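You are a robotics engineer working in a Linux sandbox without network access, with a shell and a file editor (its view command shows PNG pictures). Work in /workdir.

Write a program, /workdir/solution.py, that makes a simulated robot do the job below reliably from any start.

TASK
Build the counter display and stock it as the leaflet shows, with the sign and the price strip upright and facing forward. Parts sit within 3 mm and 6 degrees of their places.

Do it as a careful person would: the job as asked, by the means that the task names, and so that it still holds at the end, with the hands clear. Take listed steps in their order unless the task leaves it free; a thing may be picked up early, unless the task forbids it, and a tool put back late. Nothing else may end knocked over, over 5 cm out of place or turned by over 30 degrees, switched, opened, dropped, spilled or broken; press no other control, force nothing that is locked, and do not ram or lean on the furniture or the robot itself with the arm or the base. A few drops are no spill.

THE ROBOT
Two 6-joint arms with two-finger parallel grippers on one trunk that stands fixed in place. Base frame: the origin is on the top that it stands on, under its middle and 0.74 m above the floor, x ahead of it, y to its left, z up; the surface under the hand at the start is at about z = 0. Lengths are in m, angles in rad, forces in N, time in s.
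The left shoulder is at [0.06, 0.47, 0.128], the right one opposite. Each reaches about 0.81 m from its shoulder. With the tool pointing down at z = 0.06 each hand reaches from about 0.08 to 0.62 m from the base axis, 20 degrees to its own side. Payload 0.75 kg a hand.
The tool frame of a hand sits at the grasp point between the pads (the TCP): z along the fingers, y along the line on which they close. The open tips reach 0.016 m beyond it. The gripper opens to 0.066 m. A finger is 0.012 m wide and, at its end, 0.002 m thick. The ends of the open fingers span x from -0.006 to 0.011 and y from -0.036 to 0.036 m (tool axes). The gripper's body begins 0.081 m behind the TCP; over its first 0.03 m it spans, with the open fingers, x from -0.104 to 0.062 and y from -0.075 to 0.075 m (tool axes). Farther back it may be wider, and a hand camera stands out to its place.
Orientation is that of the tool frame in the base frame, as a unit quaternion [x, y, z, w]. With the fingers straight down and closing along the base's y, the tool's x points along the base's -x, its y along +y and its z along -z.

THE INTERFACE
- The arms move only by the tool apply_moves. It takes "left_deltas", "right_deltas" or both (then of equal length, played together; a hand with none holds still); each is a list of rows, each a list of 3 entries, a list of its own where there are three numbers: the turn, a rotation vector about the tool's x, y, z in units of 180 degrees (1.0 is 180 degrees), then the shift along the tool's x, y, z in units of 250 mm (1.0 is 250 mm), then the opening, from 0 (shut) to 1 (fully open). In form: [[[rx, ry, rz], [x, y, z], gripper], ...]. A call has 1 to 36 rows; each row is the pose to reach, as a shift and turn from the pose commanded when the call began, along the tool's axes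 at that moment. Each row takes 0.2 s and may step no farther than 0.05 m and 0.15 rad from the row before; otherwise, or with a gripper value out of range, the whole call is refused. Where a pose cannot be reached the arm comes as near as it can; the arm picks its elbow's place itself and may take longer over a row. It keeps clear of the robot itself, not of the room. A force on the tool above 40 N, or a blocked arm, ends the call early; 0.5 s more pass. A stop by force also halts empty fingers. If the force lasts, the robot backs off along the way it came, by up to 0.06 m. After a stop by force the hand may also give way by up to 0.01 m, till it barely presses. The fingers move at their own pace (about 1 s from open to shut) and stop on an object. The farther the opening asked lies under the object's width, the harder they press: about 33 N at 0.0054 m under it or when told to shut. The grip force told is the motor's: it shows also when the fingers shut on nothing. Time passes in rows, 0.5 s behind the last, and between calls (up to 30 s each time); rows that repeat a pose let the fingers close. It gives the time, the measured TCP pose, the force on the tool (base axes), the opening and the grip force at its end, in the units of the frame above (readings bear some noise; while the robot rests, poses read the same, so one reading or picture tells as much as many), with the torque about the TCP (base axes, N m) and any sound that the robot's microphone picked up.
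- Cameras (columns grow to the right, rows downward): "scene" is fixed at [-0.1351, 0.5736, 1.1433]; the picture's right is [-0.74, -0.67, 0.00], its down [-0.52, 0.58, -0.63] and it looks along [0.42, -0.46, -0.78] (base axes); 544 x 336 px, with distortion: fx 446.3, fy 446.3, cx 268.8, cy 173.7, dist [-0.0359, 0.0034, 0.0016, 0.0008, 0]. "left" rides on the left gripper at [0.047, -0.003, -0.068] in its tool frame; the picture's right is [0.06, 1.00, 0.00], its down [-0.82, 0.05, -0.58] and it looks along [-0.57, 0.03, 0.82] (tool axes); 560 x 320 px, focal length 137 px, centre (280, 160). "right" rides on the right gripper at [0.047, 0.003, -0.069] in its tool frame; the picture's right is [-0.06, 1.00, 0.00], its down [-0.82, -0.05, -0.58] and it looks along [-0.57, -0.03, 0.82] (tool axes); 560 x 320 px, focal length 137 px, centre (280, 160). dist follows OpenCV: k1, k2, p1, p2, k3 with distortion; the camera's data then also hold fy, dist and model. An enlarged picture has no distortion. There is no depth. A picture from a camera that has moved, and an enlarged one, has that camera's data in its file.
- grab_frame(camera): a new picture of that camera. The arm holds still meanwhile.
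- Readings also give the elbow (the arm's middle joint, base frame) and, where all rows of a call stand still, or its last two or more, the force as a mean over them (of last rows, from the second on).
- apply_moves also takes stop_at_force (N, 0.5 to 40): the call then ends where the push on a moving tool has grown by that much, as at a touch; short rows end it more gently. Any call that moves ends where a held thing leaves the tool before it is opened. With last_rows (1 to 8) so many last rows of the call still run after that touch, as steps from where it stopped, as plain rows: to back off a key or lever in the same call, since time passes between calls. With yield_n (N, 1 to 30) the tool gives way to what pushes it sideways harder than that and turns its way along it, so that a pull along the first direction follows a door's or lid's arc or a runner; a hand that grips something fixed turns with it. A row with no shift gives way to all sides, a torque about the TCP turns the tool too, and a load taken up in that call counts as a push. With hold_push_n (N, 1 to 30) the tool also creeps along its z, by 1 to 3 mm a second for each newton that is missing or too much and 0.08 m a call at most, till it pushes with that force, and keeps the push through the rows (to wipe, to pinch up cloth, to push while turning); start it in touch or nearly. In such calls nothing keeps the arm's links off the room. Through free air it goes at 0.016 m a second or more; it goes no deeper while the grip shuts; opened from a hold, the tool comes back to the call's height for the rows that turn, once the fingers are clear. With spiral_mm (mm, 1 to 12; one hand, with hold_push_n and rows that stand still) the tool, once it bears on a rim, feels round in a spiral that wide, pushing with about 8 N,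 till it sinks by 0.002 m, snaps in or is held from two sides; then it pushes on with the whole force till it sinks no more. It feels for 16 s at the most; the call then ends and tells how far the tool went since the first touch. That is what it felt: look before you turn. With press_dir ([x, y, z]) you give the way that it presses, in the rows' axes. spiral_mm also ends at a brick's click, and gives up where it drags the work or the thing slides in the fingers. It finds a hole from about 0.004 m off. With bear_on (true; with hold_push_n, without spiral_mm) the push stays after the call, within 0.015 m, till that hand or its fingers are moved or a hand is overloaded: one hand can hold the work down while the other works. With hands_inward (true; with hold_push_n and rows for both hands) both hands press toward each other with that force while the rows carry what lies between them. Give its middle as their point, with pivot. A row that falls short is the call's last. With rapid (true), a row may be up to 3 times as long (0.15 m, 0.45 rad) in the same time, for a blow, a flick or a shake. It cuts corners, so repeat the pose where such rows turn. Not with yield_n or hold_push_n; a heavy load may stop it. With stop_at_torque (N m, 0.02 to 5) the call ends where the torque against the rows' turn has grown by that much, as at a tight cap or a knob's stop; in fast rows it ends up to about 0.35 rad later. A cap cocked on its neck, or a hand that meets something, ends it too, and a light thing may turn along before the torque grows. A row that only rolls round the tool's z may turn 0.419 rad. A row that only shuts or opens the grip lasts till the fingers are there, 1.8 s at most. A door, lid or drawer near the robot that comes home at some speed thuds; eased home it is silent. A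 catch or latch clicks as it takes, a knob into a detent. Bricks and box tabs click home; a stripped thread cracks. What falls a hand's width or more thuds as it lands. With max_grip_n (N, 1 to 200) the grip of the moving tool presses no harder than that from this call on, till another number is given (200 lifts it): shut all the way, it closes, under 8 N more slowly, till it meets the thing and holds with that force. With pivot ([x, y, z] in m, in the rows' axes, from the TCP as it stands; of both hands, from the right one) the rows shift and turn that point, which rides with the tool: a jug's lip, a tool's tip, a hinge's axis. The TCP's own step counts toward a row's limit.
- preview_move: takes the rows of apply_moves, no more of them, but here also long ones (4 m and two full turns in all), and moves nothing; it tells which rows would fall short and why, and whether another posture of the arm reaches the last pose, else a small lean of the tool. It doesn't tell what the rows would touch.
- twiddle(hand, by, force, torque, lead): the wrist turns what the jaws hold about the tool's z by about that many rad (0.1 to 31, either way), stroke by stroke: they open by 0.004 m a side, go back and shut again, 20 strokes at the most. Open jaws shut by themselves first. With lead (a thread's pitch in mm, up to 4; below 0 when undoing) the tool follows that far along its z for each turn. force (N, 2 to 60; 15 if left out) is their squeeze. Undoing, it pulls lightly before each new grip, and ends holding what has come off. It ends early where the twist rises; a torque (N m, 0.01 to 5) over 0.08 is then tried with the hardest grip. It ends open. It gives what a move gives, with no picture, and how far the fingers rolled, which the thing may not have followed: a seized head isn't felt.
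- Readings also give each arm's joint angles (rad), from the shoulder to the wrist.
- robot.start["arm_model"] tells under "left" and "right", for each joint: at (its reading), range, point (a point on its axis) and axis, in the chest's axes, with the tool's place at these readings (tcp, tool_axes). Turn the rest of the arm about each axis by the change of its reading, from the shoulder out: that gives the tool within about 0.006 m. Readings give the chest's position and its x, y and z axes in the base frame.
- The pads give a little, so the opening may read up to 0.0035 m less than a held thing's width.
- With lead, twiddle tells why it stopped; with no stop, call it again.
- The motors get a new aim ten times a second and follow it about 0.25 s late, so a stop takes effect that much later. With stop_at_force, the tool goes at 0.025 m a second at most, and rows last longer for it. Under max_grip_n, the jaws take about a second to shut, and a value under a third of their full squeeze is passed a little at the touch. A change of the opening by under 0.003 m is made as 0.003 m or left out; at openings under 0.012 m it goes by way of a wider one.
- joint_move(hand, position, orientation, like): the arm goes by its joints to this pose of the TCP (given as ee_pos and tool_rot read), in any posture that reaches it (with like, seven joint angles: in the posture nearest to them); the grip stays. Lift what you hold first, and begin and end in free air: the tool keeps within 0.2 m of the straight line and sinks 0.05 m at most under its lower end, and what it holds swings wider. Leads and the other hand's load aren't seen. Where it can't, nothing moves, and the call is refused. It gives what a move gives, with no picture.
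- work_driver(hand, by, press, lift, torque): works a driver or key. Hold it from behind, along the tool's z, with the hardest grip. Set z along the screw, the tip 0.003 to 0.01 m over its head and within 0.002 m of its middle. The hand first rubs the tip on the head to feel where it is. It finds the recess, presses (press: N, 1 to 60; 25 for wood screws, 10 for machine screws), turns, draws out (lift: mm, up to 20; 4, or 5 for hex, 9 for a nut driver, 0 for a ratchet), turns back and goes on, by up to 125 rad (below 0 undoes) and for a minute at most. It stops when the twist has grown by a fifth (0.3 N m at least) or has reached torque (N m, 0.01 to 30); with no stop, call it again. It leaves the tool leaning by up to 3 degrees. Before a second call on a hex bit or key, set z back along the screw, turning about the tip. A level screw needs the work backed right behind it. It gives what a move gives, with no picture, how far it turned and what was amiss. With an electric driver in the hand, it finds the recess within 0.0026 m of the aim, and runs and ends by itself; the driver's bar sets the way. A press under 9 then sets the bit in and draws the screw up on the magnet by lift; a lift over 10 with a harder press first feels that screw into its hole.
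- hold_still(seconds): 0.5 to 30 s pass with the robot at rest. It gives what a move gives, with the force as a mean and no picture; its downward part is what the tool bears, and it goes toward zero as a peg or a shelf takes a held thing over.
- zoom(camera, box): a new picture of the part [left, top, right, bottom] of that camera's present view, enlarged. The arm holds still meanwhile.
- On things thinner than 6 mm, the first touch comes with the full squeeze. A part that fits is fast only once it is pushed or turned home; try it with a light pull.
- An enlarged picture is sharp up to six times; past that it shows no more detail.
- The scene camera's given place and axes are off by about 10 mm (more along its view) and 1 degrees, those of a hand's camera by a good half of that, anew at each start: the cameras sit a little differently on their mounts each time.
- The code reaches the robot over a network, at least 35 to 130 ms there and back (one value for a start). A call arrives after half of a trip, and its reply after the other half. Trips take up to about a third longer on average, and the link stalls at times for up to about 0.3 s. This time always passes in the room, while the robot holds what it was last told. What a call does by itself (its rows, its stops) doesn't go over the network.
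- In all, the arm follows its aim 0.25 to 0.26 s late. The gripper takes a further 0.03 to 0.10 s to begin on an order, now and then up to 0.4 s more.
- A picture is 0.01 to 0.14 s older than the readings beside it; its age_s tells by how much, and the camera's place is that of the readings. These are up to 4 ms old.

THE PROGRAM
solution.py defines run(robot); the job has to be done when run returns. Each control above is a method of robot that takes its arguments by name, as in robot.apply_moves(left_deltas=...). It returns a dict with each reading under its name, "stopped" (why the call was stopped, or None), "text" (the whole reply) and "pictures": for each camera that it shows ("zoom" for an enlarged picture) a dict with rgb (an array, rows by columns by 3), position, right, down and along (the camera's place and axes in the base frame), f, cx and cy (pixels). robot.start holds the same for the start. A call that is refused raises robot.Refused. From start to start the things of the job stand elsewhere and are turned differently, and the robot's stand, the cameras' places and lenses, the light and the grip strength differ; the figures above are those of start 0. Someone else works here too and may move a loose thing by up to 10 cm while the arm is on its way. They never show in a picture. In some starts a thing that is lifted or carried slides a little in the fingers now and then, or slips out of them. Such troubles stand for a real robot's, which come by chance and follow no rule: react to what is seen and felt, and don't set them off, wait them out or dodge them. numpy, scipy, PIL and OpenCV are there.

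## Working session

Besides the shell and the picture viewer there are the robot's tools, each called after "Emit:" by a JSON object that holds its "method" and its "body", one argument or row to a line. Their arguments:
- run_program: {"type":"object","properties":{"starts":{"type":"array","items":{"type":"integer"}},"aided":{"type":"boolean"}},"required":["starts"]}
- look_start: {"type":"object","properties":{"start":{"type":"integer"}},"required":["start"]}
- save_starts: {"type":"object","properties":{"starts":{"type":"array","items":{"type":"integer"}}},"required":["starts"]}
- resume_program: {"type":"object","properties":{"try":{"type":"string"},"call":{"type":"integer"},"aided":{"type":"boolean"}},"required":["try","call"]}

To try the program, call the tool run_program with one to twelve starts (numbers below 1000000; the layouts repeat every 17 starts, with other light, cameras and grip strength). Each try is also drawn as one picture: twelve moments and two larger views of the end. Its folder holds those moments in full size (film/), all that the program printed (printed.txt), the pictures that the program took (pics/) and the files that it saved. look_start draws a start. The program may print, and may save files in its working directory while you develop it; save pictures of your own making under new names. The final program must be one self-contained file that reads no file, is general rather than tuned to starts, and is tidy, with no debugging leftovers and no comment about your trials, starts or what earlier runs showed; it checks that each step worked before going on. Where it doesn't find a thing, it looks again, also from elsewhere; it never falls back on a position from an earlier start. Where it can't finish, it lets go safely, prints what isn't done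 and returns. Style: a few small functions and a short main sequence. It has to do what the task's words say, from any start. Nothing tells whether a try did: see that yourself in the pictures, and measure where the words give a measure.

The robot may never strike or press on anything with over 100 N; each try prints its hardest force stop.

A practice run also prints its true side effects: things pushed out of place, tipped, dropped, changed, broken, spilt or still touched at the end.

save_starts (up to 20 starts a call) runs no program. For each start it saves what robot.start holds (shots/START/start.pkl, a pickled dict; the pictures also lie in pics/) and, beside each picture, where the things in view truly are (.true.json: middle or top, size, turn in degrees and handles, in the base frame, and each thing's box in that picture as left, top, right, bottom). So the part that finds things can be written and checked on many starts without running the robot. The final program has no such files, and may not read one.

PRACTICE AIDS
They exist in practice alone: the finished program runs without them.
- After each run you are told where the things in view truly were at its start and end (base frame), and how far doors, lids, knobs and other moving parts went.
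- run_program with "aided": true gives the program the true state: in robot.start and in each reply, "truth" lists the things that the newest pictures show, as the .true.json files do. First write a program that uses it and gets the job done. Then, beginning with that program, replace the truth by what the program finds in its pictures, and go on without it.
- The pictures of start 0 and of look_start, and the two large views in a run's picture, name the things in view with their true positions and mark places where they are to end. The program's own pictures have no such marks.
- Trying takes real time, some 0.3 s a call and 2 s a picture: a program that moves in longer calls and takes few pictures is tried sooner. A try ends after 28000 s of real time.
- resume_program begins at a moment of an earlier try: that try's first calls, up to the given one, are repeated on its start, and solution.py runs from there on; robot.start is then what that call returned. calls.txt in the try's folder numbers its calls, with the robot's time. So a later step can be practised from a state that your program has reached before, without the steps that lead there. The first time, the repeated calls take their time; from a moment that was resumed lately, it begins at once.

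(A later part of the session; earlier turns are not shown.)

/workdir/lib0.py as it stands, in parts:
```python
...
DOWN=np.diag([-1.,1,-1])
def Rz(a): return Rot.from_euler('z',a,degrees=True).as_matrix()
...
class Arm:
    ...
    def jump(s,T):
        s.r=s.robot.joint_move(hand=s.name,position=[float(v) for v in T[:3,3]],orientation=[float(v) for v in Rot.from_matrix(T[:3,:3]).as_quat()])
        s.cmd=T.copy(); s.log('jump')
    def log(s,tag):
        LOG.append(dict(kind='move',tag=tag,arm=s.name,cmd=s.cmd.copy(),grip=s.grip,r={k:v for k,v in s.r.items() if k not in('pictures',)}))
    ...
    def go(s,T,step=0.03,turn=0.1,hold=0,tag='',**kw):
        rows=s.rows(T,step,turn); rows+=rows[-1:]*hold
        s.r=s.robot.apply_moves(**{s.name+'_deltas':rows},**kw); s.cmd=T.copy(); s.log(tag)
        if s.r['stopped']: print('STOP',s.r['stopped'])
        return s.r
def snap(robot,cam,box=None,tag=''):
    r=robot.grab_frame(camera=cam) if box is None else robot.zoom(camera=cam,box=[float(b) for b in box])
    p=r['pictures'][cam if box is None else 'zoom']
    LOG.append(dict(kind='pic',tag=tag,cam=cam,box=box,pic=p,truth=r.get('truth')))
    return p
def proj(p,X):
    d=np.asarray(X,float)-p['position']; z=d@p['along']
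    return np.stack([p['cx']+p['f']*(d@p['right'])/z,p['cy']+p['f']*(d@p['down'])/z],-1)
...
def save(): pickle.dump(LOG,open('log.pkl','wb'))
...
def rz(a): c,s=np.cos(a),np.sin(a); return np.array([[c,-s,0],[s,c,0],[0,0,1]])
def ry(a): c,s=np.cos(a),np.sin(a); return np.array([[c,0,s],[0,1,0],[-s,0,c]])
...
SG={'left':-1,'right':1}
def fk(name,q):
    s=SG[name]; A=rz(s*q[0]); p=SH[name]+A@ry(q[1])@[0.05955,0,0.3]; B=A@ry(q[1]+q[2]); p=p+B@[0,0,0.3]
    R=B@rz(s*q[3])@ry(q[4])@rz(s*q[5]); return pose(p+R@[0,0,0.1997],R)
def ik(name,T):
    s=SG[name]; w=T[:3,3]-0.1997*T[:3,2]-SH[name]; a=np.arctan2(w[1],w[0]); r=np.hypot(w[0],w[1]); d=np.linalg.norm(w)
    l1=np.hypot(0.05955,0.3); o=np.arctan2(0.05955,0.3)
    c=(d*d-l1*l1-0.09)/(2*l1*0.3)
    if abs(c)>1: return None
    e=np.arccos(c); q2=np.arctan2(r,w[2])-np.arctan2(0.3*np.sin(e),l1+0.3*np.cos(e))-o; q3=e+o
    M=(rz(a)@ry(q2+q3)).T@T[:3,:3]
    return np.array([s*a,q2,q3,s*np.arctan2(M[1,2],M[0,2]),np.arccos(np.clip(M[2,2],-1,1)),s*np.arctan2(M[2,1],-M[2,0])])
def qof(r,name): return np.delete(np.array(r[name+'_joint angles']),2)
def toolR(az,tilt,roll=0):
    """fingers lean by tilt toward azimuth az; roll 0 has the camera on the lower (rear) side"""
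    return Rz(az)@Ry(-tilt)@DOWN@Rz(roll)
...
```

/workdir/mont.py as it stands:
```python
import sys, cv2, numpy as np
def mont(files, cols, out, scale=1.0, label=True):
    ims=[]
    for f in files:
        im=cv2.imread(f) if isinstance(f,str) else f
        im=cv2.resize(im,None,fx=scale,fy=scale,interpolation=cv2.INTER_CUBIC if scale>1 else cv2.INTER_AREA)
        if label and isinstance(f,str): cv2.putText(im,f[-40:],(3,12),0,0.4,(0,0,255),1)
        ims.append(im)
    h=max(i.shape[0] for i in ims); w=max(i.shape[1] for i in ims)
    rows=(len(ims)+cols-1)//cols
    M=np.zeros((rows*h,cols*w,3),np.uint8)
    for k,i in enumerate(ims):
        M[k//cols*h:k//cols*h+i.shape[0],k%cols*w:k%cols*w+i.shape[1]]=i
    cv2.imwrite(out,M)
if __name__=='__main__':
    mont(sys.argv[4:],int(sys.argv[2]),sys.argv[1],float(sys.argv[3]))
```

```bash
cd /workdir; cat > rect.py <<'E'
from lib0 import *
import cv2
def rectify(p,O,U,V,ur,vr,res):
    us=np.arange(ur[0],ur[1],res); vs=np.arange(vr[0],vr[1],res)
    X=np.asarray(O)+us[None,:,None]*np.asarray(U)+vs[:,None,None]*np.asarray(V)
    uv=proj(p,X).astype(np.float32)
    return cv2.remap(p['rgb'],uv[...,0]-0.5,uv[...,1]-0.5,cv2.INTER_CUBIC),us,vs
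def edges1d(prof,xs,thr):
    g=np.linalg.norm(np.gradient(prof.astype(float),axis=0),axis=-1); out=[]
    for i in range(1,len(g)-1):
        if g[i]>thr and g[i]>=g[i-1] and g[i]>g[i+1]:
            d=0.5*(g[i-1]-g[i+1])/(g[i-1]-2*g[i]+g[i+1]); out.append((round((xs[i]+d*(xs[1]-xs[0]))*1000,2),int(g[i])))
    return [(float(a),b) for a,b in out]
E
python3 - <<'E'
from rect import *
L=[e for e in pickle.load(open('runs/005_start7/log.pkl','rb')) if e['kind']=='pic']
p=L[3]['pic']
im,us,vs=rectify(p,[0.366,0.03,0.02],[0,-1,0],[-1,0,0],(-.15,.15),(-.11,.11),0.00025)
def row(im,us,vs,v0,v1,thr=4): return edges1d(im[(vs>v0)&(vs<v1)].mean(0),us,thr)
def col(im,us,vs,u0,u1,thr=4): return edges1d(im[:,(us>u0)&(us<u1)].mean(1),vs,thr)
e=row(im,us,vs,-.02,-.01); print(e)
print(row(im,us,vs,.02,.025))
ims=[im]
for k,c,yaw in ((4,[0.137,-0.221,0.014],65),(5,[0.374,-0.309,0.014],-88)):
    R=Rz(yaw); im,us,vs=rectify(L[k]['pic'],c,R[:,0],-R[:,1],(-.15,.15),(-.055,.055),0.00025); ims.append(im)
cv2.imwrite('tmp/a.png',np.vstack(ims)[...,::-1])
E
```

```text
[(-139.83, 9), (-138.85, 41), (-137.94, 6), (-136.23, 5), (-135.2, 23), (-131.09, 6), (-104.41, 18), (-103.37, 5), (-89.06, 12), (-88.1, 53), (-87.07, 9), (-85.48, 8), (-81.99, 8), (-80.98, 40), (-79.92, 6), (119.92, 9), (120.84, 49), (121.96, 9), (126.99, 15), (127.94, 43), (129.1, 8), (144.49, 7), (147.81, 4), (148.56, 4)]
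[(-139.85, 8), (-138.86, 33), (-137.74, 6), (-136.08, 7), (-135.2, 24), (-131.46, 8), (-129.29, 4), (-104.46, 11), (-103.68, 6), (-89.09, 16), (-88.15, 51), (-87.04, 12), (-86.42, 8), (-85.51, 9), (-82.06, 10), (-80.92, 41), (-79.96, 12), (119.77, 7), (120.98, 55), (121.82, 17), (127.19, 18), (128.0, 65), (128.78, 17), (144.07, 6), (145.01, 6), (148.02, 6)]
```

View /workdir/tmp/a.png

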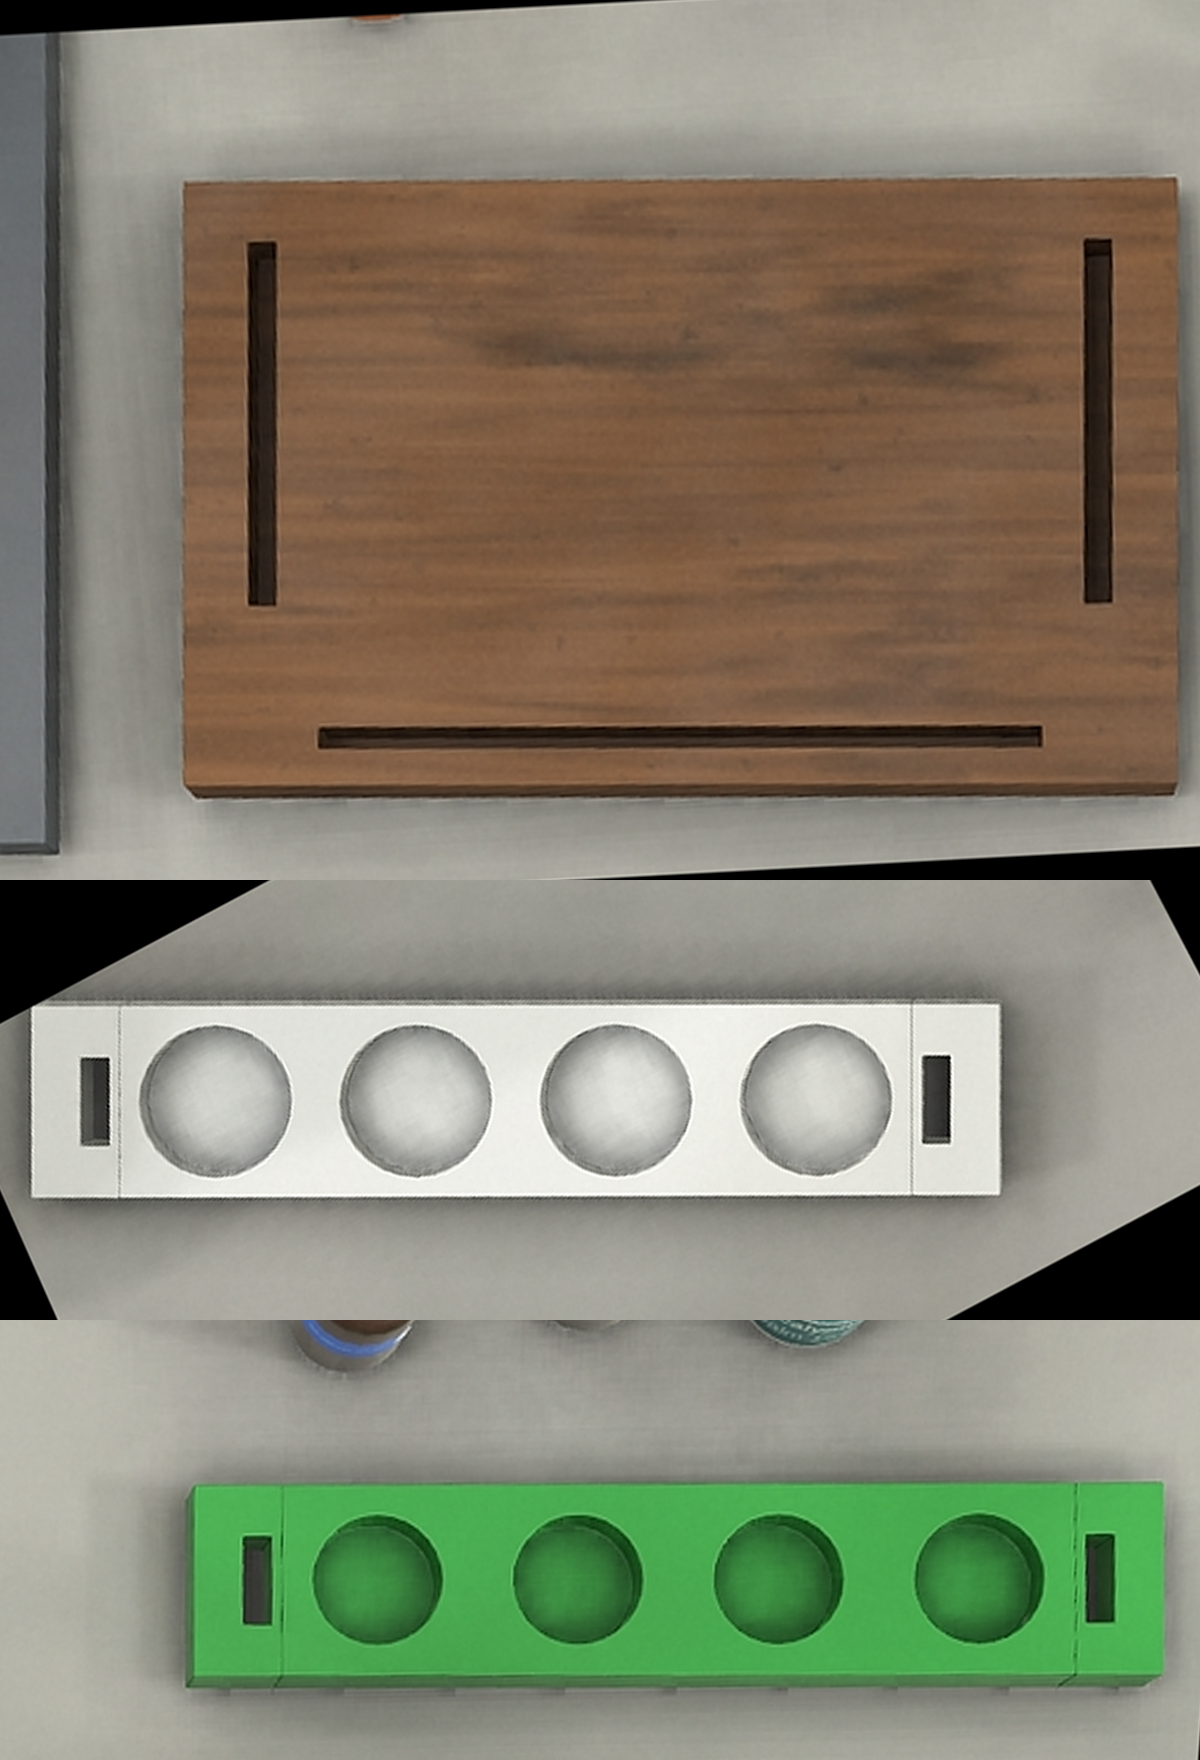

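```bash
cd /workdir; python3 - <<'E'
import pickle,json,numpy as np,cv2,collections
np.set_printoptions(precision=2,suppress=True,linewidth=200)
S=collections.defaultdict(list); W=[]
for s in range(17):
    d=pickle.load(open(f'shots/{s}/start.pkl','rb'))
    for c in ['scene','left','right']:
        im=d['pictures'][c]['rgb'].astype(np.float32)+4
        l=np.log(im); f=np.stack([l[...,0]-l[...,1],l[...,2]-l[...,1],l.mean(-1)],-1)
        reg=f[:130] if c!='scene' else f
        m=(np.hypot(reg[...,0],reg[...,1])<0.25)&(reg[...,2]>np.percentile(reg[...,2],50))
        w=np.median(reg[m],0); W.append(w); g=f-w
        for t in json.load(open(f'shots/{s}/pics/000_{c}.true.json'))['things']:
            a,b,cc,dd=t['box']; x=g[b:dd+1,a:cc+1].reshape(-1,3)
            if t['name']=='white step board': x=x[x[:,2]>np.percentile(x[:,2],85)]
            else: x=x[(np.hypot(x[:,0],x[:,1])>0.25)&(x[:,2]>-1.3)]
            if t['name']=='sealed spray': x=x[(x[:,0]<-0.2)&(x[:,1]<-0.2)]
            if len(x)>60: S[t['name']].append(np.median(x,0))
W=np.array(W); print('white',W.min(0),W.max(0),np.exp(W[:,2].min()),np.exp(W[:,2].max()))
for k,v in S.items():
    if len(v)>5: v=np.array(v); print(k.ljust(20),len(v),np.percentile(v,5,0),np.median(v,0),np.percentile(v,95,0))
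E
python3 mont.py tmp/a.png 4 0.75 shots/{1,2,3,4,5,6,8,10,11,12,14,15}/pics/000_left.png
```

```text
Traceback (most recent call last):
  File "<stdin>", line 13, in <module>
KeyError: 'box'
```

View /workdir/tmp/a.png

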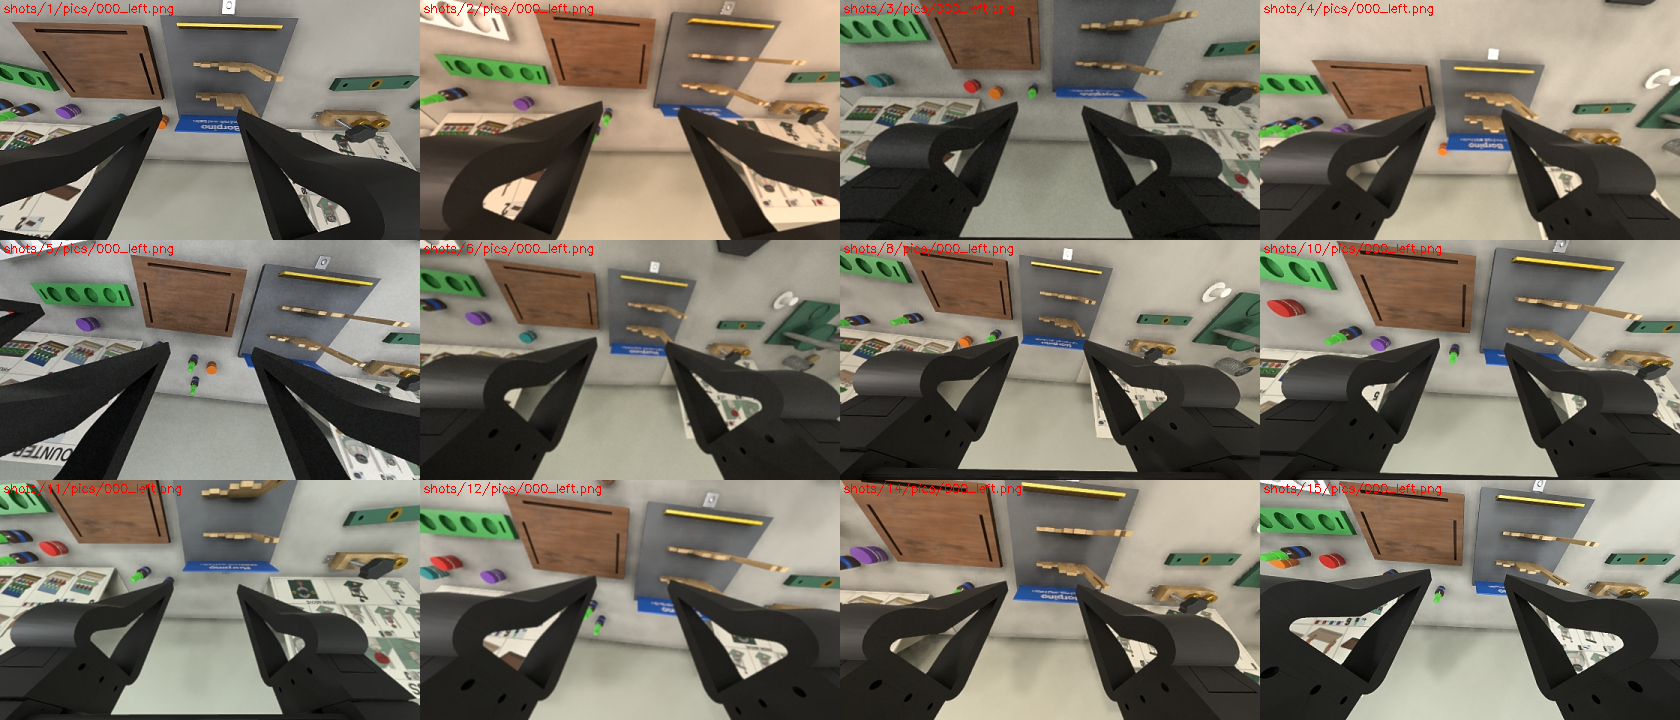

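```bash
cd /workdir; python3 - <<'E'
import pickle,json,numpy as np,cv2,collections
np.set_printoptions(precision=2,suppress=True,linewidth=200)
S=collections.defaultdict(list); W=[]
for s in range(17):
    d=pickle.load(open(f'shots/{s}/start.pkl','rb'))
    for c in ['scene','left','right']:
        im=d['pictures'][c]['rgb'].astype(np.float32)+4
        l=np.log(im); f=np.stack([l[...,0]-l[...,1],l[...,2]-l[...,1],l.mean(-1)],-1)
        reg=f[:130] if c!='scene' else f
        m=(np.hypot(reg[...,0],reg[...,1])<0.25)&(reg[...,2]>np.percentile(reg[...,2],50))
        w=np.median(reg[m],0); W.append(w); g=f-w
        for t in json.load(open(f'shots/{s}/pics/000_{c}.true.json'))['things']:
            if 'box' not in t: continue
            a,b,cc,dd=t['box']; x=g[b:dd+1,a:cc+1].reshape(-1,3)
            if t['name']=='white step board': x=x[x[:,2]>np.percentile(x[:,2],85)]
            else: x=x[(np.hypot(x[:,0],x[:,1])>0.25)&(x[:,2]>-1.3)]
            if t['name']=='sealed spray': x=x[(x[:,0]<-0.2)&(x[:,1]<-0.2)]
            if len(x)>60: S[t['name']].append(np.median(x,0))
W=np.array(W); print('white',W.min(0),W.max(0),np.exp(W[:,2].min()),np.exp(W[:,2].max()))
for k,v in S.items():
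    if len(v)>8: v=np.array(v); print(k.ljust(20),len(v),np.percentile(v,5,0),np.median(v,0),np.percentile(v,95,0))
E
```

```text
white [-0.07 -0.16  4.92] [ 0.15 -0.01  5.4 ] 136.58171 222.15855
stepped side         96 [ 0.15 -0.3  -0.63] [ 0.17 -0.28 -0.47] [ 0.18 -0.23 -0.33]
blue header sign     49 [-0.67  0.43 -0.95] [-0.38  0.54 -0.79] [-0.26  0.67 -0.64]
yellow price strip   44 [ 0.04 -0.84 -0.69] [ 0.1  -0.61 -0.45] [ 0.13 -0.46  0.01]
white step board     32 [-0.04  0.02  0.17] [-0.01  0.05  0.31] [0.01 0.08 0.4 ]
green step board     49 [-0.78 -0.64 -0.66] [-0.72 -0.58 -0.53] [-0.49 -0.38 -0.24]
sealed spray         101 [-0.76 -0.89 -0.58] [-0.6  -0.7  -0.43] [-0.48 -0.58 -0.33]
orange balm jar      32 [ 0.33 -0.77 -0.64] [ 0.5  -0.59 -0.47] [ 0.55 -0.33 -0.28]
teal balm jar        35 [-0.85 -0.14 -0.69] [-0.75  0.04 -0.55] [-0.54  0.07 -0.41]
purple balm jar      37 [ 0.23  0.46 -0.68] [ 0.35  0.66 -0.41] [ 0.4   0.74 -0.28]
display plinth       51 [ 0.28 -0.25 -0.76] [ 0.29 -0.24 -0.66] [ 0.3  -0.22 -0.54]
display leaflet      44 [-0.27 -0.26 -0.93] [ 0.09 -0.21 -0.8 ] [ 0.24 -0.16 -0.58]
red balm jar         30 [ 0.6  -0.09 -0.83] [ 0.93 -0.05 -0.69] [ 1.15  0.01 -0.38]
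```

```bash
cd /workdir; cat > vis.py <<'E'
import numpy as np, cv2
from scipy.spatial.transform import Rotation as Rot
from scipy.spatial import ConvexHull
def pose(p=(0,0,0),R=np.eye(3)):
    T=np.eye(4); T[:3,:3]=R; T[:3,3]=p; return T
inv=np.linalg.inv
def apply(T,P): return np.asarray(P,float)@T[:3,:3].T+T[:3,3]
def twist(x): return pose(x[:3],Rot.from_rotvec(x[3:]).as_matrix())
def untwist(T): return np.r_[T[:3,3],Rot.from_matrix(T[:3,:3]).as_rotvec()]
COL={ # centre (log r/g, log b/g), spread, brightness range
 'plinth':((0.29,-0.24),(0.07,0.08),(-1.35,0.0)),
 'wood':((0.165,-0.29),(0.06,0.10),(-1.4,0.35)),
 'blue':((-0.5,0.58),(0.35,0.25),(-1.8,0.2)),
 'yellow':((0.1,-0.75),(0.12,0.35),(-1.4,0.4)),
 'white':((0,0.04),(0.08,0.08),(0.08,1)),
 'green':((-0.72,-0.58),(0.25,0.22),(-1.7,0.2)),
}
class View:
    def __init__(s,p,white=None):
        s.rgb=p['rgb'].astype(np.float32); s.f=p['f']; s.c=np.array([p['cx'],p['cy']])
        U,_,V=np.linalg.svd(np.stack([p['right'],p['down'],p['along']],1)); s.T=pose(p['position'],U@V)
        l=np.log(cv2.GaussianBlur(s.rgb,(0,0),0.6)+4); f=np.stack([l[...,0]-l[...,1],l[...,2]-l[...,1],l.mean(-1)],-1)
        if white is None:
            reg=f[:130]; m=(np.hypot(reg[...,0],reg[...,1])<0.25); m&=reg[...,2]>np.percentile(reg[...,2][m],50); white=np.median(reg[m],0)
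        s.white=white; s.feat=(f-white).astype(np.float32); s.cache={}
    def member(s,c):
        if c not in s.cache:
            f=s.feat; sig=lambda x:1/(1+np.exp(-np.clip(x,-30,30)))
            if c=='dark': m=sig((-1.15-f[...,2])/0.12)
            elif c=='finger': m=sig((-0.85-f[...,2])/0.1)*sig((0.2-np.hypot(f[...,0],f[...,1]))/0.03)
            else:
                mu,sd,(lo,hi)=COL[c]
                d=((f[...,0]-mu[0])/sd[0])**2+((f[...,1]-mu[1])/sd[1])**2
                m=1/(1+(d/2)**2)*sig((f[...,2]-lo)/0.08)*sig((hi-f[...,2])/0.04)
            s.cache[c]=m.astype(np.float32)
        return s.cache[c]
    def px(s,Pc): return s.c+s.f*Pc[...,:2]/Pc[...,2:]
    def ray(s,uv): return np.concatenate([(uv-s.c)/s.f,np.ones(uv.shape[:-1]+(1,))],-1)
def sample(im,uv):
    uv=(uv-0.5).astype(np.float32); return cv2.remap(im,uv[...,0],uv[...,1],cv2.INTER_LINEAR,borderMode=cv2.BORDER_REPLICATE)
class Shape:
    def __init__(s): s.solids=[]; s.P=np.zeros((0,3)); s.D=np.zeros((0,3))
    def line(s,a,b,gap=0.004):
        a,b=np.array(a,float),np.array(b,float); L=np.linalg.norm(b-a); n=max(2,int(round(L/gap)))
        s.P=np.vstack([s.P,a+(b-a)*((np.arange(n)+0.5)/n)[:,None]]); s.D=np.vstack([s.D,np.tile((b-a)/L,(n,1))])
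    def solid(s,V,cls):
        eq=np.unique(np.round(ConvexHull(V).equations,7),axis=0); s.solids.append((eq,cls))
    def box(s,lo,hi,cls,gap=0.004,decal=False):
        V=np.array([[x,y,z] for x in (lo[0],hi[0]) for y in (lo[1],hi[1]) for z in (lo[2],hi[2])]); s.solid(V,cls)
        for i in range(8):
            for b in (1,2,4):
                if not i&b and not (decal and (b==1 or not i&1)): s.line(V[i],V[i|b],gap)
def cast(bodies,Tc,rays):
    """nearest solid along each ray: its depth and its colour class"""
    best=np.full(len(rays),np.inf); cls=np.full(len(rays),'',object)
    for shape,T in bodies:
        A=inv(T)@Tc; o=A[:3,3]; d=rays@A[:3,:3].T
        for eq,c in shape.solids:
            den=d@eq[:,:3].T; num=-(eq[:,:3]@o+eq[:,3]); t=num/np.where(np.abs(den)<1e-12,1e-12,den)
            t0=np.where(den<0,t,0).max(1); t1=np.where(den>=0,t,np.inf).min(1)
            hit=(t0<t1)&(t0<best)&(t0>0); best[hit]=t0[hit]; cls[hit]=c
    return best,cls
def find_edges(v,Tc,shape,T,bodies,reach,mask=None):
    A=inv(Tc)@T; Pc=apply(A,shape.P); ok=Pc[:,2]>0.02; h,w=v.rgb.shape[:2]
    uv=v.px(np.where(ok[:,None],Pc,1)); ok&=(uv>3).all(1)&(uv<[w-3,h-3]).all(1)
    idx=np.flatnonzero(ok); Pc=Pc[idx]; uv=uv[idx]
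    if not len(idx): return idx,uv,uv,0
    t=v.px(Pc+1e-4*shape.D[idx]@A[:3,:3].T)-uv; tl=np.linalg.norm(t,axis=1); t/=tl[:,None]+1e-12; n=np.stack([-t[:,1],t[:,0]],1)
    z,c=cast(bodies,Tc,v.ray(np.vstack([uv-0.05*n,uv+0.05*n,uv-1.5*n,uv+1.5*n]))); z=z.reshape(4,-1); c=c.reshape(4,-1)
    ok=(np.minimum(z[0],z[1])>Pc[:,2]-0.001)&(c[0]!=c[1])&(c[0]==c[2])&(c[1]==c[3])&(tl>0.25e-4*v.f/Pc[:,2])
    if mask is not None: ok&=sample(mask,uv[None])[0]<0.5
    idx,uv,n,t,ca,cb=idx[ok],uv[ok],n[ok],t[ok],c[0][ok],c[1][ok]
    if not len(idx): return idx,uv,n,0
    ss=np.arange(-reach-3,reach+3.01,0.5); G=uv[:,None]+ss[None,:,None]*n[:,None]
    prof=sum(sample(v.rgb,G+k*t[:,None]) for k in (-1,0,1))/3
    g=np.zeros(prof.shape[:2]); g[:,2:-2]=np.linalg.norm(prof[:,3:-1]+prof[:,4:]-prof[:,1:-3]-prof[:,:-4],axis=-1)/2
    step=np.zeros_like(g); cnt=np.zeros(len(g))
    for cl,sg in ((ca,1),(cb,-1)):
        for name in set(cl)-{''}:
            r=cl==name; m=sample(v.member(name),G[r]); m=np.maximum(m[:,1:],m[:,:-1])*0+ (m[:,1:]+m[:,:-1])/2
            step[r,5:-5]+=sg*(m[:,:-9]-m[:,9:]); cnt[r]+=1
    step/=np.maximum(cnt,1)[:,None]
    peak=np.zeros_like(g,bool); peak[:,1:-1]=(g[:,1:-1]>=g[:,:-2])&(g[:,1:-1]>g[:,2:])&(g[:,1:-1]>5)
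    score=peak*(step>0.25)*step*np.sqrt(g)*np.exp(-0.5*(ss/(0.7*reach))**2)*(np.abs(ss)<=reach)
    k=score.argmax(1); r=np.arange(len(k)); good=score[r,k]>0; k=np.clip(k,1,len(ss)-2)
    a,b,c=g[r,k-1],g[r,k],g[r,k+1]; off=ss[k]+0.25*(a-c)/np.minimum(a-2*b+c,-1e-6)
    hit=uv+off[:,None]*n
    if mask is not None: good&=sample(mask,hit[None])[0]<0.5
    return idx[good],hit[good],n[good],len(idx)
def solve(fn,x,info,meas,scale,iters=3):
    """fn(x) -> residuals in px"""
    for _ in range(iters):
        r=fn(x); J=np.stack([(fn(x+1e-6*e)-r)/1e-6 for e in np.eye(len(x))],1)
        w=1/(1+(r/scale)**2)**2/scale**2
        H=J.T@(w[:,None]*J)+info; x=x-np.linalg.solve(H,J.T@(w*r)+info@x)
    return x,H,fn(x)
PLINTH=Shape()
PLINTH.box((-.076,-.125,0),(.076,.125,.02),'plinth')
for y in (-.105,.105): PLINTH.box((-.0306,y-.0036,.019),(.0606,y+.0036,.02005),'dark',0.003,True)
PLINTH.box((-.0666,-.091,.019),(-.0614,.091,.02005),'dark',0.004,True)
def pnp(v,Tp,shape=PLINTH,T0=None,sched=(30,20,12,6,3,3,2)):
    T0=v.T if T0 is None else T0; x=np.zeros(6); info=np.diag(1/np.array([.02]*3+[.1]*3)**2)
    for reach in sched:
        idx,hit,n,tot=find_edges(v,T0@twist(x),shape,Tp,[(shape,Tp)],reach)
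        fn=lambda x:((v.px(apply(inv(T0@twist(x))@Tp,shape.P[idx]))-hit)*n).sum(1)
        x,H,r=solve(fn,x,info,None,max(reach/3,0.6))
    return T0@twist(x),r,tot,inv(H),hit
E
cat > an1.py <<'E'
from lib0 import *
from vis import *
import sys
np.set_printoptions(precision=1,suppress=True,linewidth=200)
run=sys.argv[1]; Tp=pose([float(sys.argv[2]),float(sys.argv[3]),0])
L=pickle.load(open(f'runs/{run}/log.pkl','rb')); out=[]; ims=[]
for i,e in enumerate(L):
    if e['kind']=='move': last=e
    elif e['cam']!='scene':
        v=View(e['pic']); T,r,tot,C,hit=pnp(v,Tp); n=e['cam']
        Tt=pose(last['r'][n+'_ee_pos'],Rot.from_quat(last['r'][n+'_tool_rot']).as_matrix())
        X=inv(Tt)@v.T; E=untwist(inv(Tt)@T@inv(X))
        good=(np.abs(r)<0.7).sum()
        print(i,n[0],good,tot,'rms %.2f'%np.sqrt(np.mean(r[np.abs(r)<1]**2)),'E',E[:3]*1000,np.degrees(E[3:]),'sd',np.sqrt(np.diag(C))[:3].max().round(4)*1000,'q',np.degrees(qof(last['r'],n)).round(0))
        out.append(dict(arm=n,T=T,C=C,good=good,tot=tot,Tt=Tt,X=X,q=qof(last['r'],n),cmd=last['cmd'],r=last['r']))
pickle.dump(out,open(f'tmp/pnp_{run}.pkl','wb'))
E
python3 an1.py 006_start13 0.316 -0.02
```

```text
3 r 332 412 rms 0.31 E [  3.5   4.6 -10.1] [1.7 0.4 2. ] sd 1.8 q [ 56.  22.  68.   4.  84. -37.]
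5 r 297 417 rms 0.30 E [ 3.9 -0.3 -9.9] [0.3 2.2 1.6] sd 0.8 q [  57.   22.   79.    4.   69. -111.]
7 r 328 382 rms 0.25 E [  3.4   5.3 -10.3] [ 1.4 -0.2  1.9] sd 1.5 q [ 59.  23.  72.   1.  78. -14.]
9 r 341 394 rms 0.28 E [  3.    4.6 -10.5] [ 1.5 -0.   2.2] sd 1.6 q [ 60.  30.  58.  -1.  91. -22.]
11 r 274 424 rms 0.28 E [  2.8   1.5 -10.9] [1.4 1.4 2.3] sd 2.2 q [ 57.  26.  55.   1.  96. -71.]
13 r 171 423 rms 0.42 E [ 25.5 -11.    4.9] [-6.4 -3.5  5.2] sd 1.8 q [  42.    9.   96.   27.   60. -124.]
15 r 341 424 rms 0.22 E [  1.6   1.7 -14.1] [1.9 1.3 2.3] sd 1.9 q [ 77.  28.  57. -25.  95. -61.]
17 r 236 319 rms 0.31 E [ -1.4   4.9 -13.1] [ 0.9 -0.3  0.6] sd 1.0 q [ 67. -10. 126. -25.  27. -24.]
19 r 382 424 rms 0.28 E [ 7.7  7.6 -9.3] [ 0.4 -1.5  2.9] sd 1.5 q [ 59.  47.  19.   3. 119.  30.]
21 r 343 424 rms 0.28 E [12.2  1.  -9.8] [-2.2 -0.5  1.5] sd 1.8 q [ 55.   6.  88.  11.  67. 122.]
23 r 403 434 rms 0.36 E [ 13.7   5.6 -12.4] [-1.7 -1.2  1.5] sd 1.6 q [ 71.   9.  85. -11.  71.  97.]
25 r 383 432 rms 0.42 E [ 13.    5.6 -13.4] [-2.  -1.2  1.6] sd 1.5 q [ 77.  13.  81. -19.  76. 100.]
27 r 316 377 rms 0.23 E [  1.5   7.4 -12.8] [ 1.2 -0.6  1.4] sd 0.9 q [ 70.  13.  92. -18.  61.   2.]
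29 r 353 423 rms 0.28 E [  1.2   8.9 -14.9] [ 1.2 -0.7  2. ] sd 1.8 q [ 75.  15.  76. -19.  84.  15.]
31 r 295 347 rms 0.37 E [  4.9   5.4 -10.6] [1.1 1.2 0.6] sd 0.8 q [ 46.  -1. 120.  37.  33. -83.]
33 r 305 424 rms 0.27 E [  7.8  -1.8 -11.5] [-0.4  1.9  1.7] sd 2.0 q [  62.   12.   79.   -4.   73. -136.]
35 r 147 327 rms 0.32 E [-3.7 -6.5  9.2] [-2.   4.2  2. ] sd 3.9 q [ 42.  24.  63.  20.  93. -47.]
37 r 279 371 rms 0.30 E [  4.1   6.6 -10.2] [ 1.5 -0.   1. ] sd 0.9 q [ 56.   9. 103.   9.  46. -24.]
39 r 241 434 rms 0.36 E [  3.1  -1.7 -11.7] [-1.5  1.9  0.4] sd 1.8 q [  44.  -14.  131.   46.   26. -175.]
41 r 327 385 rms 0.29 E [ 6.3  5.8 -9.1] [ 1.2 -0.7  1.6] sd 0.9 q [51. 19. 83. 14. 68. -1.]
43 r 350 423 rms 0.30 E [ 7.9  4.6 -8.5] [ 1.2 -0.8  1.5] sd 1.4 q [42. 11. 92. 26. 68. -1.]
45 r 269 374 rms 0.31 E [  0.4   7.5 -11.7] [ 1.6 -0.1  0.7] sd 1.0 q [ 65.  -5. 116. -14.  40. -20.]
50 l 396 402 rms 0.25 E [-7.4  7.6 10.8] [-1.   0.1  2. ] sd 1.1 q [ 68.  42.  33. -11. 103. -71.]
52 l 378 409 rms 0.21 E [-7.2  0.4 11.1] [-0.5 -1.   2.3] sd 1.4 q [64. 14. 77. -2. 75.  8.]
54 l 380 411 rms 0.23 E [-6.4  8.9 11.5] [-0.9  0.4  2.2] sd 1.2 q [ 61.  27.  59.   1.  83. -94.]
56 l 432 434 rms 0.20 E [-3.3 -0.2 10.8] [ 0.5 -0.8  2.1] sd 1.2 q [68. 33. 47. -6. 96. 56.]
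58 l 378 397 rms 0.21 E [-7.7  2.  11.1] [-0.7 -0.8  2.3] sd 1.2 q [61. 24. 65.  1. 83. -8.]
60 l 423 434 rms 0.22 E [-0.5  0.6 11.1] [ 1.  -0.4  2.3] sd 1.4 q [65. 19. 68.  1. 80. 87.]
62 l 380 414 rms 0.21 E [-6.2  8.2 11.3] [-0.9  0.1  2.1] sd 1.6 q [ 61.  26.  56.  -2.  88. -81.]
64 l 399 404 rms 0.21 E [-6.   0.4 10.9] [-0.2 -0.9  2. ] sd 1.4 q [ 64.  41.  32.  -2. 106.  17.]
66 l 360 388 rms 0.15 E [-10.1   3.2   9.4] [-0.8 -0.7  2.1] sd 1.0 q [ 77.  17.  78. -23.  77. -10.]
68 l 367 424 rms 0.26 E [-4.9  9.5 11.6] [-0.7  0.8  2. ] sd 0.7 q [  61.   56.   15.    0.  110. -116.]
70 l 295 305 rms 0.21 E [-6.8  0.6 10. ] [-0.5 -0.9  1.8] sd 1.1 q [ 74.  55.  13. -20. 113.   7.]
72 l 306 315 rms 0.22 E [-6.6  0.6  9.8] [-0.5 -0.9  1.8] sd 1.0 q [ 74.  55.  13. -20. 114.  10.]
74 l 306 315 rms 0.22 E [-6.7  0.7 10. ] [-0.4 -0.9  1.8] sd 1.0 q [ 74.  55.  12. -20. 114.  10.]
76 l 348 365 rms 0.22 E [-6.1  0.3  9.7] [-0.2 -0.9  1.9] sd 0.8 q [ 74.  56.  12. -21. 114.  18.]
78 l 353 370 rms 0.21 E [-6.1  0.6  9.8] [-0.1 -0.9  1.9] sd 0.8 q [ 74.  56.  12. -21. 114.  18.]
80 l 289 289 rms 0.19 E [-7.3  3.4 10.1] [-0.7 -0.9  1.9] sd 1.6 q [ 71.  54.  13. -15. 111. -19.]
82 l 296 296 rms 0.19 E [-7.3  3.7  9.8] [-0.7 -0.8  1.9] sd 1.5 q [ 71.  54.  14. -16. 111. -24.]
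84 l 263 285 rms 0.17 E [-9.2  3.   9.9] [-0.4 -0.9  2.3] sd 0.7 q [ 71.  23.  86. -20.  56.  -6.]
86 l 295 429 rms 0.21 E [-0.1 -1.3 10.1] [ 1.1 -0.1  2.3] sd 0.8 q [ 77.  22.  87. -28.  53. 103.]
88 l 291 426 rms 0.21 E [-0.1 -0.8 10. ] [ 1.1 -0.1  2.3] sd 0.8 q [ 77.  22.  87. -29.  53. 104.]
90 l 298 312 rms 0.22 E [-10.1   6.9  10.3] [-1.  -0.3  2.3] sd 0.9 q [ 70.  17.  87. -18.  55. -43.]
92 l 259 283 rms 0.16 E [-10.1   4.8   9.3] [-0.6 -0.9  2.2] sd 0.9 q [ 76.  17.  94. -36.  49. -10.]
```

```bash
cd /workdir; cat > an2.py <<'E'
from lib0 import *
from vis import *
import sys
from scipy.optimize import least_squares
np.set_printoptions(precision=1,suppress=True,linewidth=200)
D=pickle.load(open(f'tmp/pnp_{sys.argv[1]}.pkl','rb'))
def grav(n,q):
    s=SG[n]
    def U(q):
        A=rz(s*q[0]); e=A@ry(q[1])@[0.05955,0,0.3]; B=A@ry(q[1]+q[2]); w=e+B@[0,0,0.3]; R=B@rz(s*q[3])@ry(q[4])@rz(s*q[5])
        return 9.81*(0.8*0.7*e[2]+0.75*(e[2]+0.55*(w[2]-e[2]))+0.9*(w+R@[-0.01,0,0.085])[2])
    return np.array([-(U(q+1e-5*e)-U(q))/1e-5 for e in np.eye(6)])
for n in ['right','left']:
    S=[d for d in D if d['arm']==n and d['good']>0.55*d['tot']]
    pq=None
    for d in S:
        d['q']=ik(n,d['Tt']); d['g']=grav(n,d['q']); d['s']=np.sign(d['q']-pq) if pq is not None else np.zeros(6); pq=d['q']
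    for use in ([],['off'],['off','base'],['off','g'],['off','sg'],['off','s'],['off','g','s','base']):
        def res(x,raw=False):
            o=[]
            for d in S:
                dq=np.zeros(6); B=np.eye(4)
                if 'off' in use: dq+=x[6:12]
                if 'g' in use: dq+=x[12:18]*d['g']
                if 'sg' in use: dq+=x[12:18]*np.tanh(d['g']/0.05)
                if 's' in use: dq+=x[18:24]*d['s']
                if 'base' in use: B=twist(x[24:30])
                T=B@fk(n,d['q']+dq)@d['X']@twist(x[:6])
                e=untwist(inv(T)@d['T'])
                if raw:
                    o.append(untwist(d['X']@inv(T)@d['T']@inv(d['X'])))
                else: o.append(np.linalg.cholesky(inv(d['C']+np.diag([1e-4]*3+[5e-4]*3)**2)).T@e)
            return np.array(o) if raw else np.r_[np.concatenate(o),x/np.array([.01]*3+[.01]*3+[.05]*24)]
        x=least_squares(res,np.zeros(30)).x; r=res(x,True)
        print(n,use,'rms',np.sqrt((r**2).mean(0))*[1000,1000,1000,57.3,57.3,57.3],'he',x[:3]*1000,np.degrees(x[3:6]),'off',np.degrees(x[6:12]), *[(k,x[i:i+6]*1000) for k,i in(('g',12),('sg',12),('s',18),('base',24)) if k in use])
E
python3 an2.py 006_start13
```

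```text
right [] rms [4.5 4.3 1.7 1.6 1.2 0.7] he [  2.    4.7 -11.2] [ 0.6 -0.7  1.7] off [0. 0. 0. 0. 0. 0.]
right ['off'] rms [1.6 1.8 0.6 0.5 0.5 0.3] he [  2.1   2.5 -15.1] [0.5 0.  0.3] off [ 0.9  0.3 -0.1 -1.5 -1.   2.8]
right ['off', 'base'] rms [0.9 0.9 0.5 0.2 0.2 0.1] he [  1.2   1.3 -13.9] [0.4 0.2 0.3] off [ 0.2  0.8 -0.2 -1.4 -1.2  2.3] ('base', array([ -5.9,   2.4,   0.3,   3.4, -12.8,   0.4]))
right ['off', 'g'] rms [1.6 1.7 0.5 0.5 0.5 0.2] he [  2.    2.7 -15.3] [0.5 0.1 0.3] off [ 0.9  0.1 -0.4 -1.5 -1.1  2.8] ('g', array([ 0. ,  0.5,  1.7, -1.7, -5.3, 54.6]))
right ['off', 'sg'] rms [1.6 1.8 0.6 0.5 0.5 0.2] he [  2.    2.8 -15.3] [0.5 0.1 0.3] off [ 0.9  0.2 -0.1 -1.5 -1.   2.8] ('sg', array([-0. ,  3.3, -1.2, -0.4, -1.5,  3.3]))
right ['off', 's'] rms [1.5 1.8 0.6 0.5 0.4 0.3] he [  2.1   2.5 -15.3] [0.5 0.  0.3] off [ 0.9  0.4 -0.1 -1.5 -1.   2.8] ('s', array([ 0.6,  0.2, -0.2,  0.9,  0.2,  0.4]))
right ['off', 'g', 's', 'base'] rms [0.9 0.9 0.5 0.2 0.2 0.1] he [  1.3   1.2 -13.8] [0.4 0.2 0.3] off [ 0.2  0.7 -0.2 -1.4 -1.2  2.2] ('g', array([-0. ,  0.1, -0.2,  0.6,  1.4,  6.2])) ('s', array([ 0.3, -0.1,  0.3,  0.4,  0.2,  0.2])) ('base', array([ -6.2,   2.4,   0.3,   2.9, -12.1,  -0. ]))Traceback (most recent call last):
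  File "/workdir/an2.py", line 17, in <module>
    d['q']=ik(n,d['Tt']); d['g']=grav(n,d['q']); d['s']=np.sign(d['q']-pq) if pq is not None else np.zeros(6); pq=d['q']
                                 ~~~~^^^^^^^^^^
  File "/workdir/an2.py", line 12, in grav
    return np.array([-(U(q+1e-5*e)-U(q))/1e-5 for e in np.eye(6)])
                         ~^~~~~~~
TypeError: unsupported operand type(s) for +: 'NoneType' and 'float'
```

```bash
cd /workdir; sed -i "s/d\['q'\]=ik(n,d\['Tt'\]); //" an2.py; python3 an2.py 006_start13 | grep left | sed 's/array//g'
```

```text
left [] rms [4.3 3.5 0.9 0.7 1.  0.2] he [ 5.8 -5.4 10.9] [-1.5 -1.2  1.5] off [0. 0. 0. 0. 0. 0.]
left ['off'] rms [0.6 0.5 0.6 0.1 0.2 0.1] he [ 4.8 -3.2 11.9] [ 0.1 -0.1  0.2] off [ 0.5  0.2 -0.4 -0.5 -0.7 -1.4]
left ['off', 'base'] rms [0.5 0.5 0.5 0.2 0.2 0.1] he [ 4.9 -2.7 11.5] [ 0.1 -0.   0.2] off [ 0.1  0.  -0.4 -0.5 -0.6 -2. ] ('base', ([-4.2, -2.6, -2.1, -1.4,  0.9,  0.8]))
left ['off', 'g'] rms [0.6 0.4 0.6 0.1 0.2 0.1] he [ 4.9 -3.3 12.1] [ 0.1 -0.   0.1] off [ 0.5  0.1 -0.6 -0.5 -0.7 -1.4] ('g', ([-0. ,  0.2,  0.7,  1.4,  6.1,  3. ]))
left ['off', 'sg'] rms [0.6 0.4 0.6 0.1 0.2 0.1] he [ 4.9 -3.1 11.7] [ 0.1 -0.1  0.2] off [ 0.5  0.1 -0.2 -0.5 -0.7 -1.4] ('sg', ([-0. ,  2.1, -4. , -0.3,  1.9,  0.6]))
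left ['off', 's'] rms [0.6 0.4 0.5 0.1 0.2 0.1] he [ 4.8 -3.1 11.9] [ 0.1 -0.   0.2] off [ 0.5  0.2 -0.4 -0.5 -0.7 -1.4] ('s', ([-0.3,  0. , -0.8, -0.4, -0.4,  0.5]))
left ['off', 'g', 's', 'base'] rms [0.7 0.4 0.5 0.1 0.2 0.1] he [ 4.9 -2.5 11. ] [ 0.1 -0.   0.1] off [ 0.1 -0.5 -1.4 -0.5 -0.6 -1.9] ('g', ([-0. ,  0.3,  4. , -3.8,  0.5, 12.2])) ('s', ([-0.4,  0.1, -0.7, -0.6, -0.1,  0.2])) ('base', ([-4. , -1.2, -5.9,  7.2,  2.9,  0.1]))
```

```bash
cd /workdir; cat > exp.py <<'E'
def run(robot):
    L=Arm(robot,'left'); R=Arm(robot,'right')
    L.go(pose([0.3,0.3,0.25],DOWN))
    T=pose([0.32,-0.12,0.15],toolR(40,25))
    R.jump(T)
    R.r=robot.hold_still(seconds=1); R.log('still'); R.r=robot.hold_still(seconds=5); R.log('still')
    q0=ik('right',T)
    for amp in list(np.arange(0,13))+list(np.arange(12,-13,-1))+list(np.arange(-12,1)):
        R.go(fk('right',q0+amp*np.array([1,3,-1.5,2,2,2])*1e-3),tag='stair')
    R.go(pose([0.25,-0.3,0.12],DOWN))
    for g in (1,0.6,0.3,0.0,1):
        R.grip=g; R.go(R.cmd,tag='grip'); print(g,R.r['right_grip_width'],R.r['right_gripper_force'],R.r['t'])
        snap(robot,'right',tag='fing'); snap(robot,'right',[190,100,370,203],tag='fingz')
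    save()
E
cat lib0.py exp.py > solution.py
```

```text
(no output)
```

Emit:
{"method": "run_program", "body": {
  "starts": [13]
}}

```text
start 13: the program ran to its end; ended at 60 s after 71 calls; force stops 0; side effects: none; picture: runs/007_start13/film.png
truly, at the start (base frame, m): stepped side middle [0.301, 0.261, 0.076], turned 0.0 degrees; stepped side middle [0.371, 0.261, 0.076], turned 0.0 degrees; blue header sign middle [0.441, 0.265, 0.047], turned -90.0 degrees; yellow price strip middle [0.241, 0.265, 0.022], turned -90.0 degrees; white step board middle [0.224, -0.284, 0.007], turned -93.0 degrees; green step board middle [0.307, -0.345, 0.007], turned -91.0 degrees; red balm jar middle [0.08, -0.274, 0.017], turned -157.0 degrees; sealed spray middle [0.574, 0.037, 0.039], turned 55.0 degrees; orange balm jar middle [0.448, 0.027, 0.017], turned 4.0 degrees; sealed spray middle [0.443, -0.234, 0.039], turned -64.0 degrees; teal balm jar middle [0.435, -0.488, 0.017], turned 34.0 degrees; sealed spray middle [0.462, 0.099, 0.039], turned -90.0 degrees; purple balm jar middle [0.456, -0.173, 0.017], turned -83.0 degrees; sealed spray middle [0.4, -0.414, 0.039], turned -135.0 degrees; display plinth middle [0.316, -0.02, 0.01], turned -90.0 degrees; display leaflet middle [0.594, -0.339, 0.133], turned -89.0 degrees
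truly, at the end (base frame, m): stepped side middle [0.301, 0.261, 0.076], turned 0.0 degrees; stepped side middle [0.371, 0.261, 0.076], turned 0.0 degrees; blue header sign middle [0.441, 0.265, 0.047], turned -90.0 degrees; yellow price strip middle [0.241, 0.265, 0.022], turned -90.0 degrees; white step board middle [0.224, -0.284, 0.007], turned -93.0 degrees; green step board middle [0.307, -0.345, 0.007], turned -91.0 degrees; red balm jar middle [0.08, -0.274, 0.017], turned -157.0 degrees; sealed spray middle [0.574, 0.037, 0.039], turned 55.0 degrees; orange balm jar middle [0.448, 0.027, 0.017], turned 4.0 degrees; sealed spray middle [0.443, -0.234, 0.039], turned -64.0 degrees; teal balm jar middle [0.435, -0.488, 0.017], turned 34.0 degrees; sealed spray middle [0.462, 0.099, 0.039], turned -90.0 degrees; purple balm jar middle [0.456, -0.173, 0.017], turned -83.0 degrees; sealed spray middle [0.4, -0.414, 0.039], turned -135.0 degrees; display plinth middle [0.316, -0.02, 0.01], turned -90.0 degrees; display leaflet middle [0.594, -0.339, 0.133], turned -89.0 degrees
1 0.0661 0.0 54.3
0.6 0.04 0.0 55.7
0.3 0.0199 0.0 57.2
0.0 0.0 25.7 58.5
1 0.0661 0.1 60.3
```

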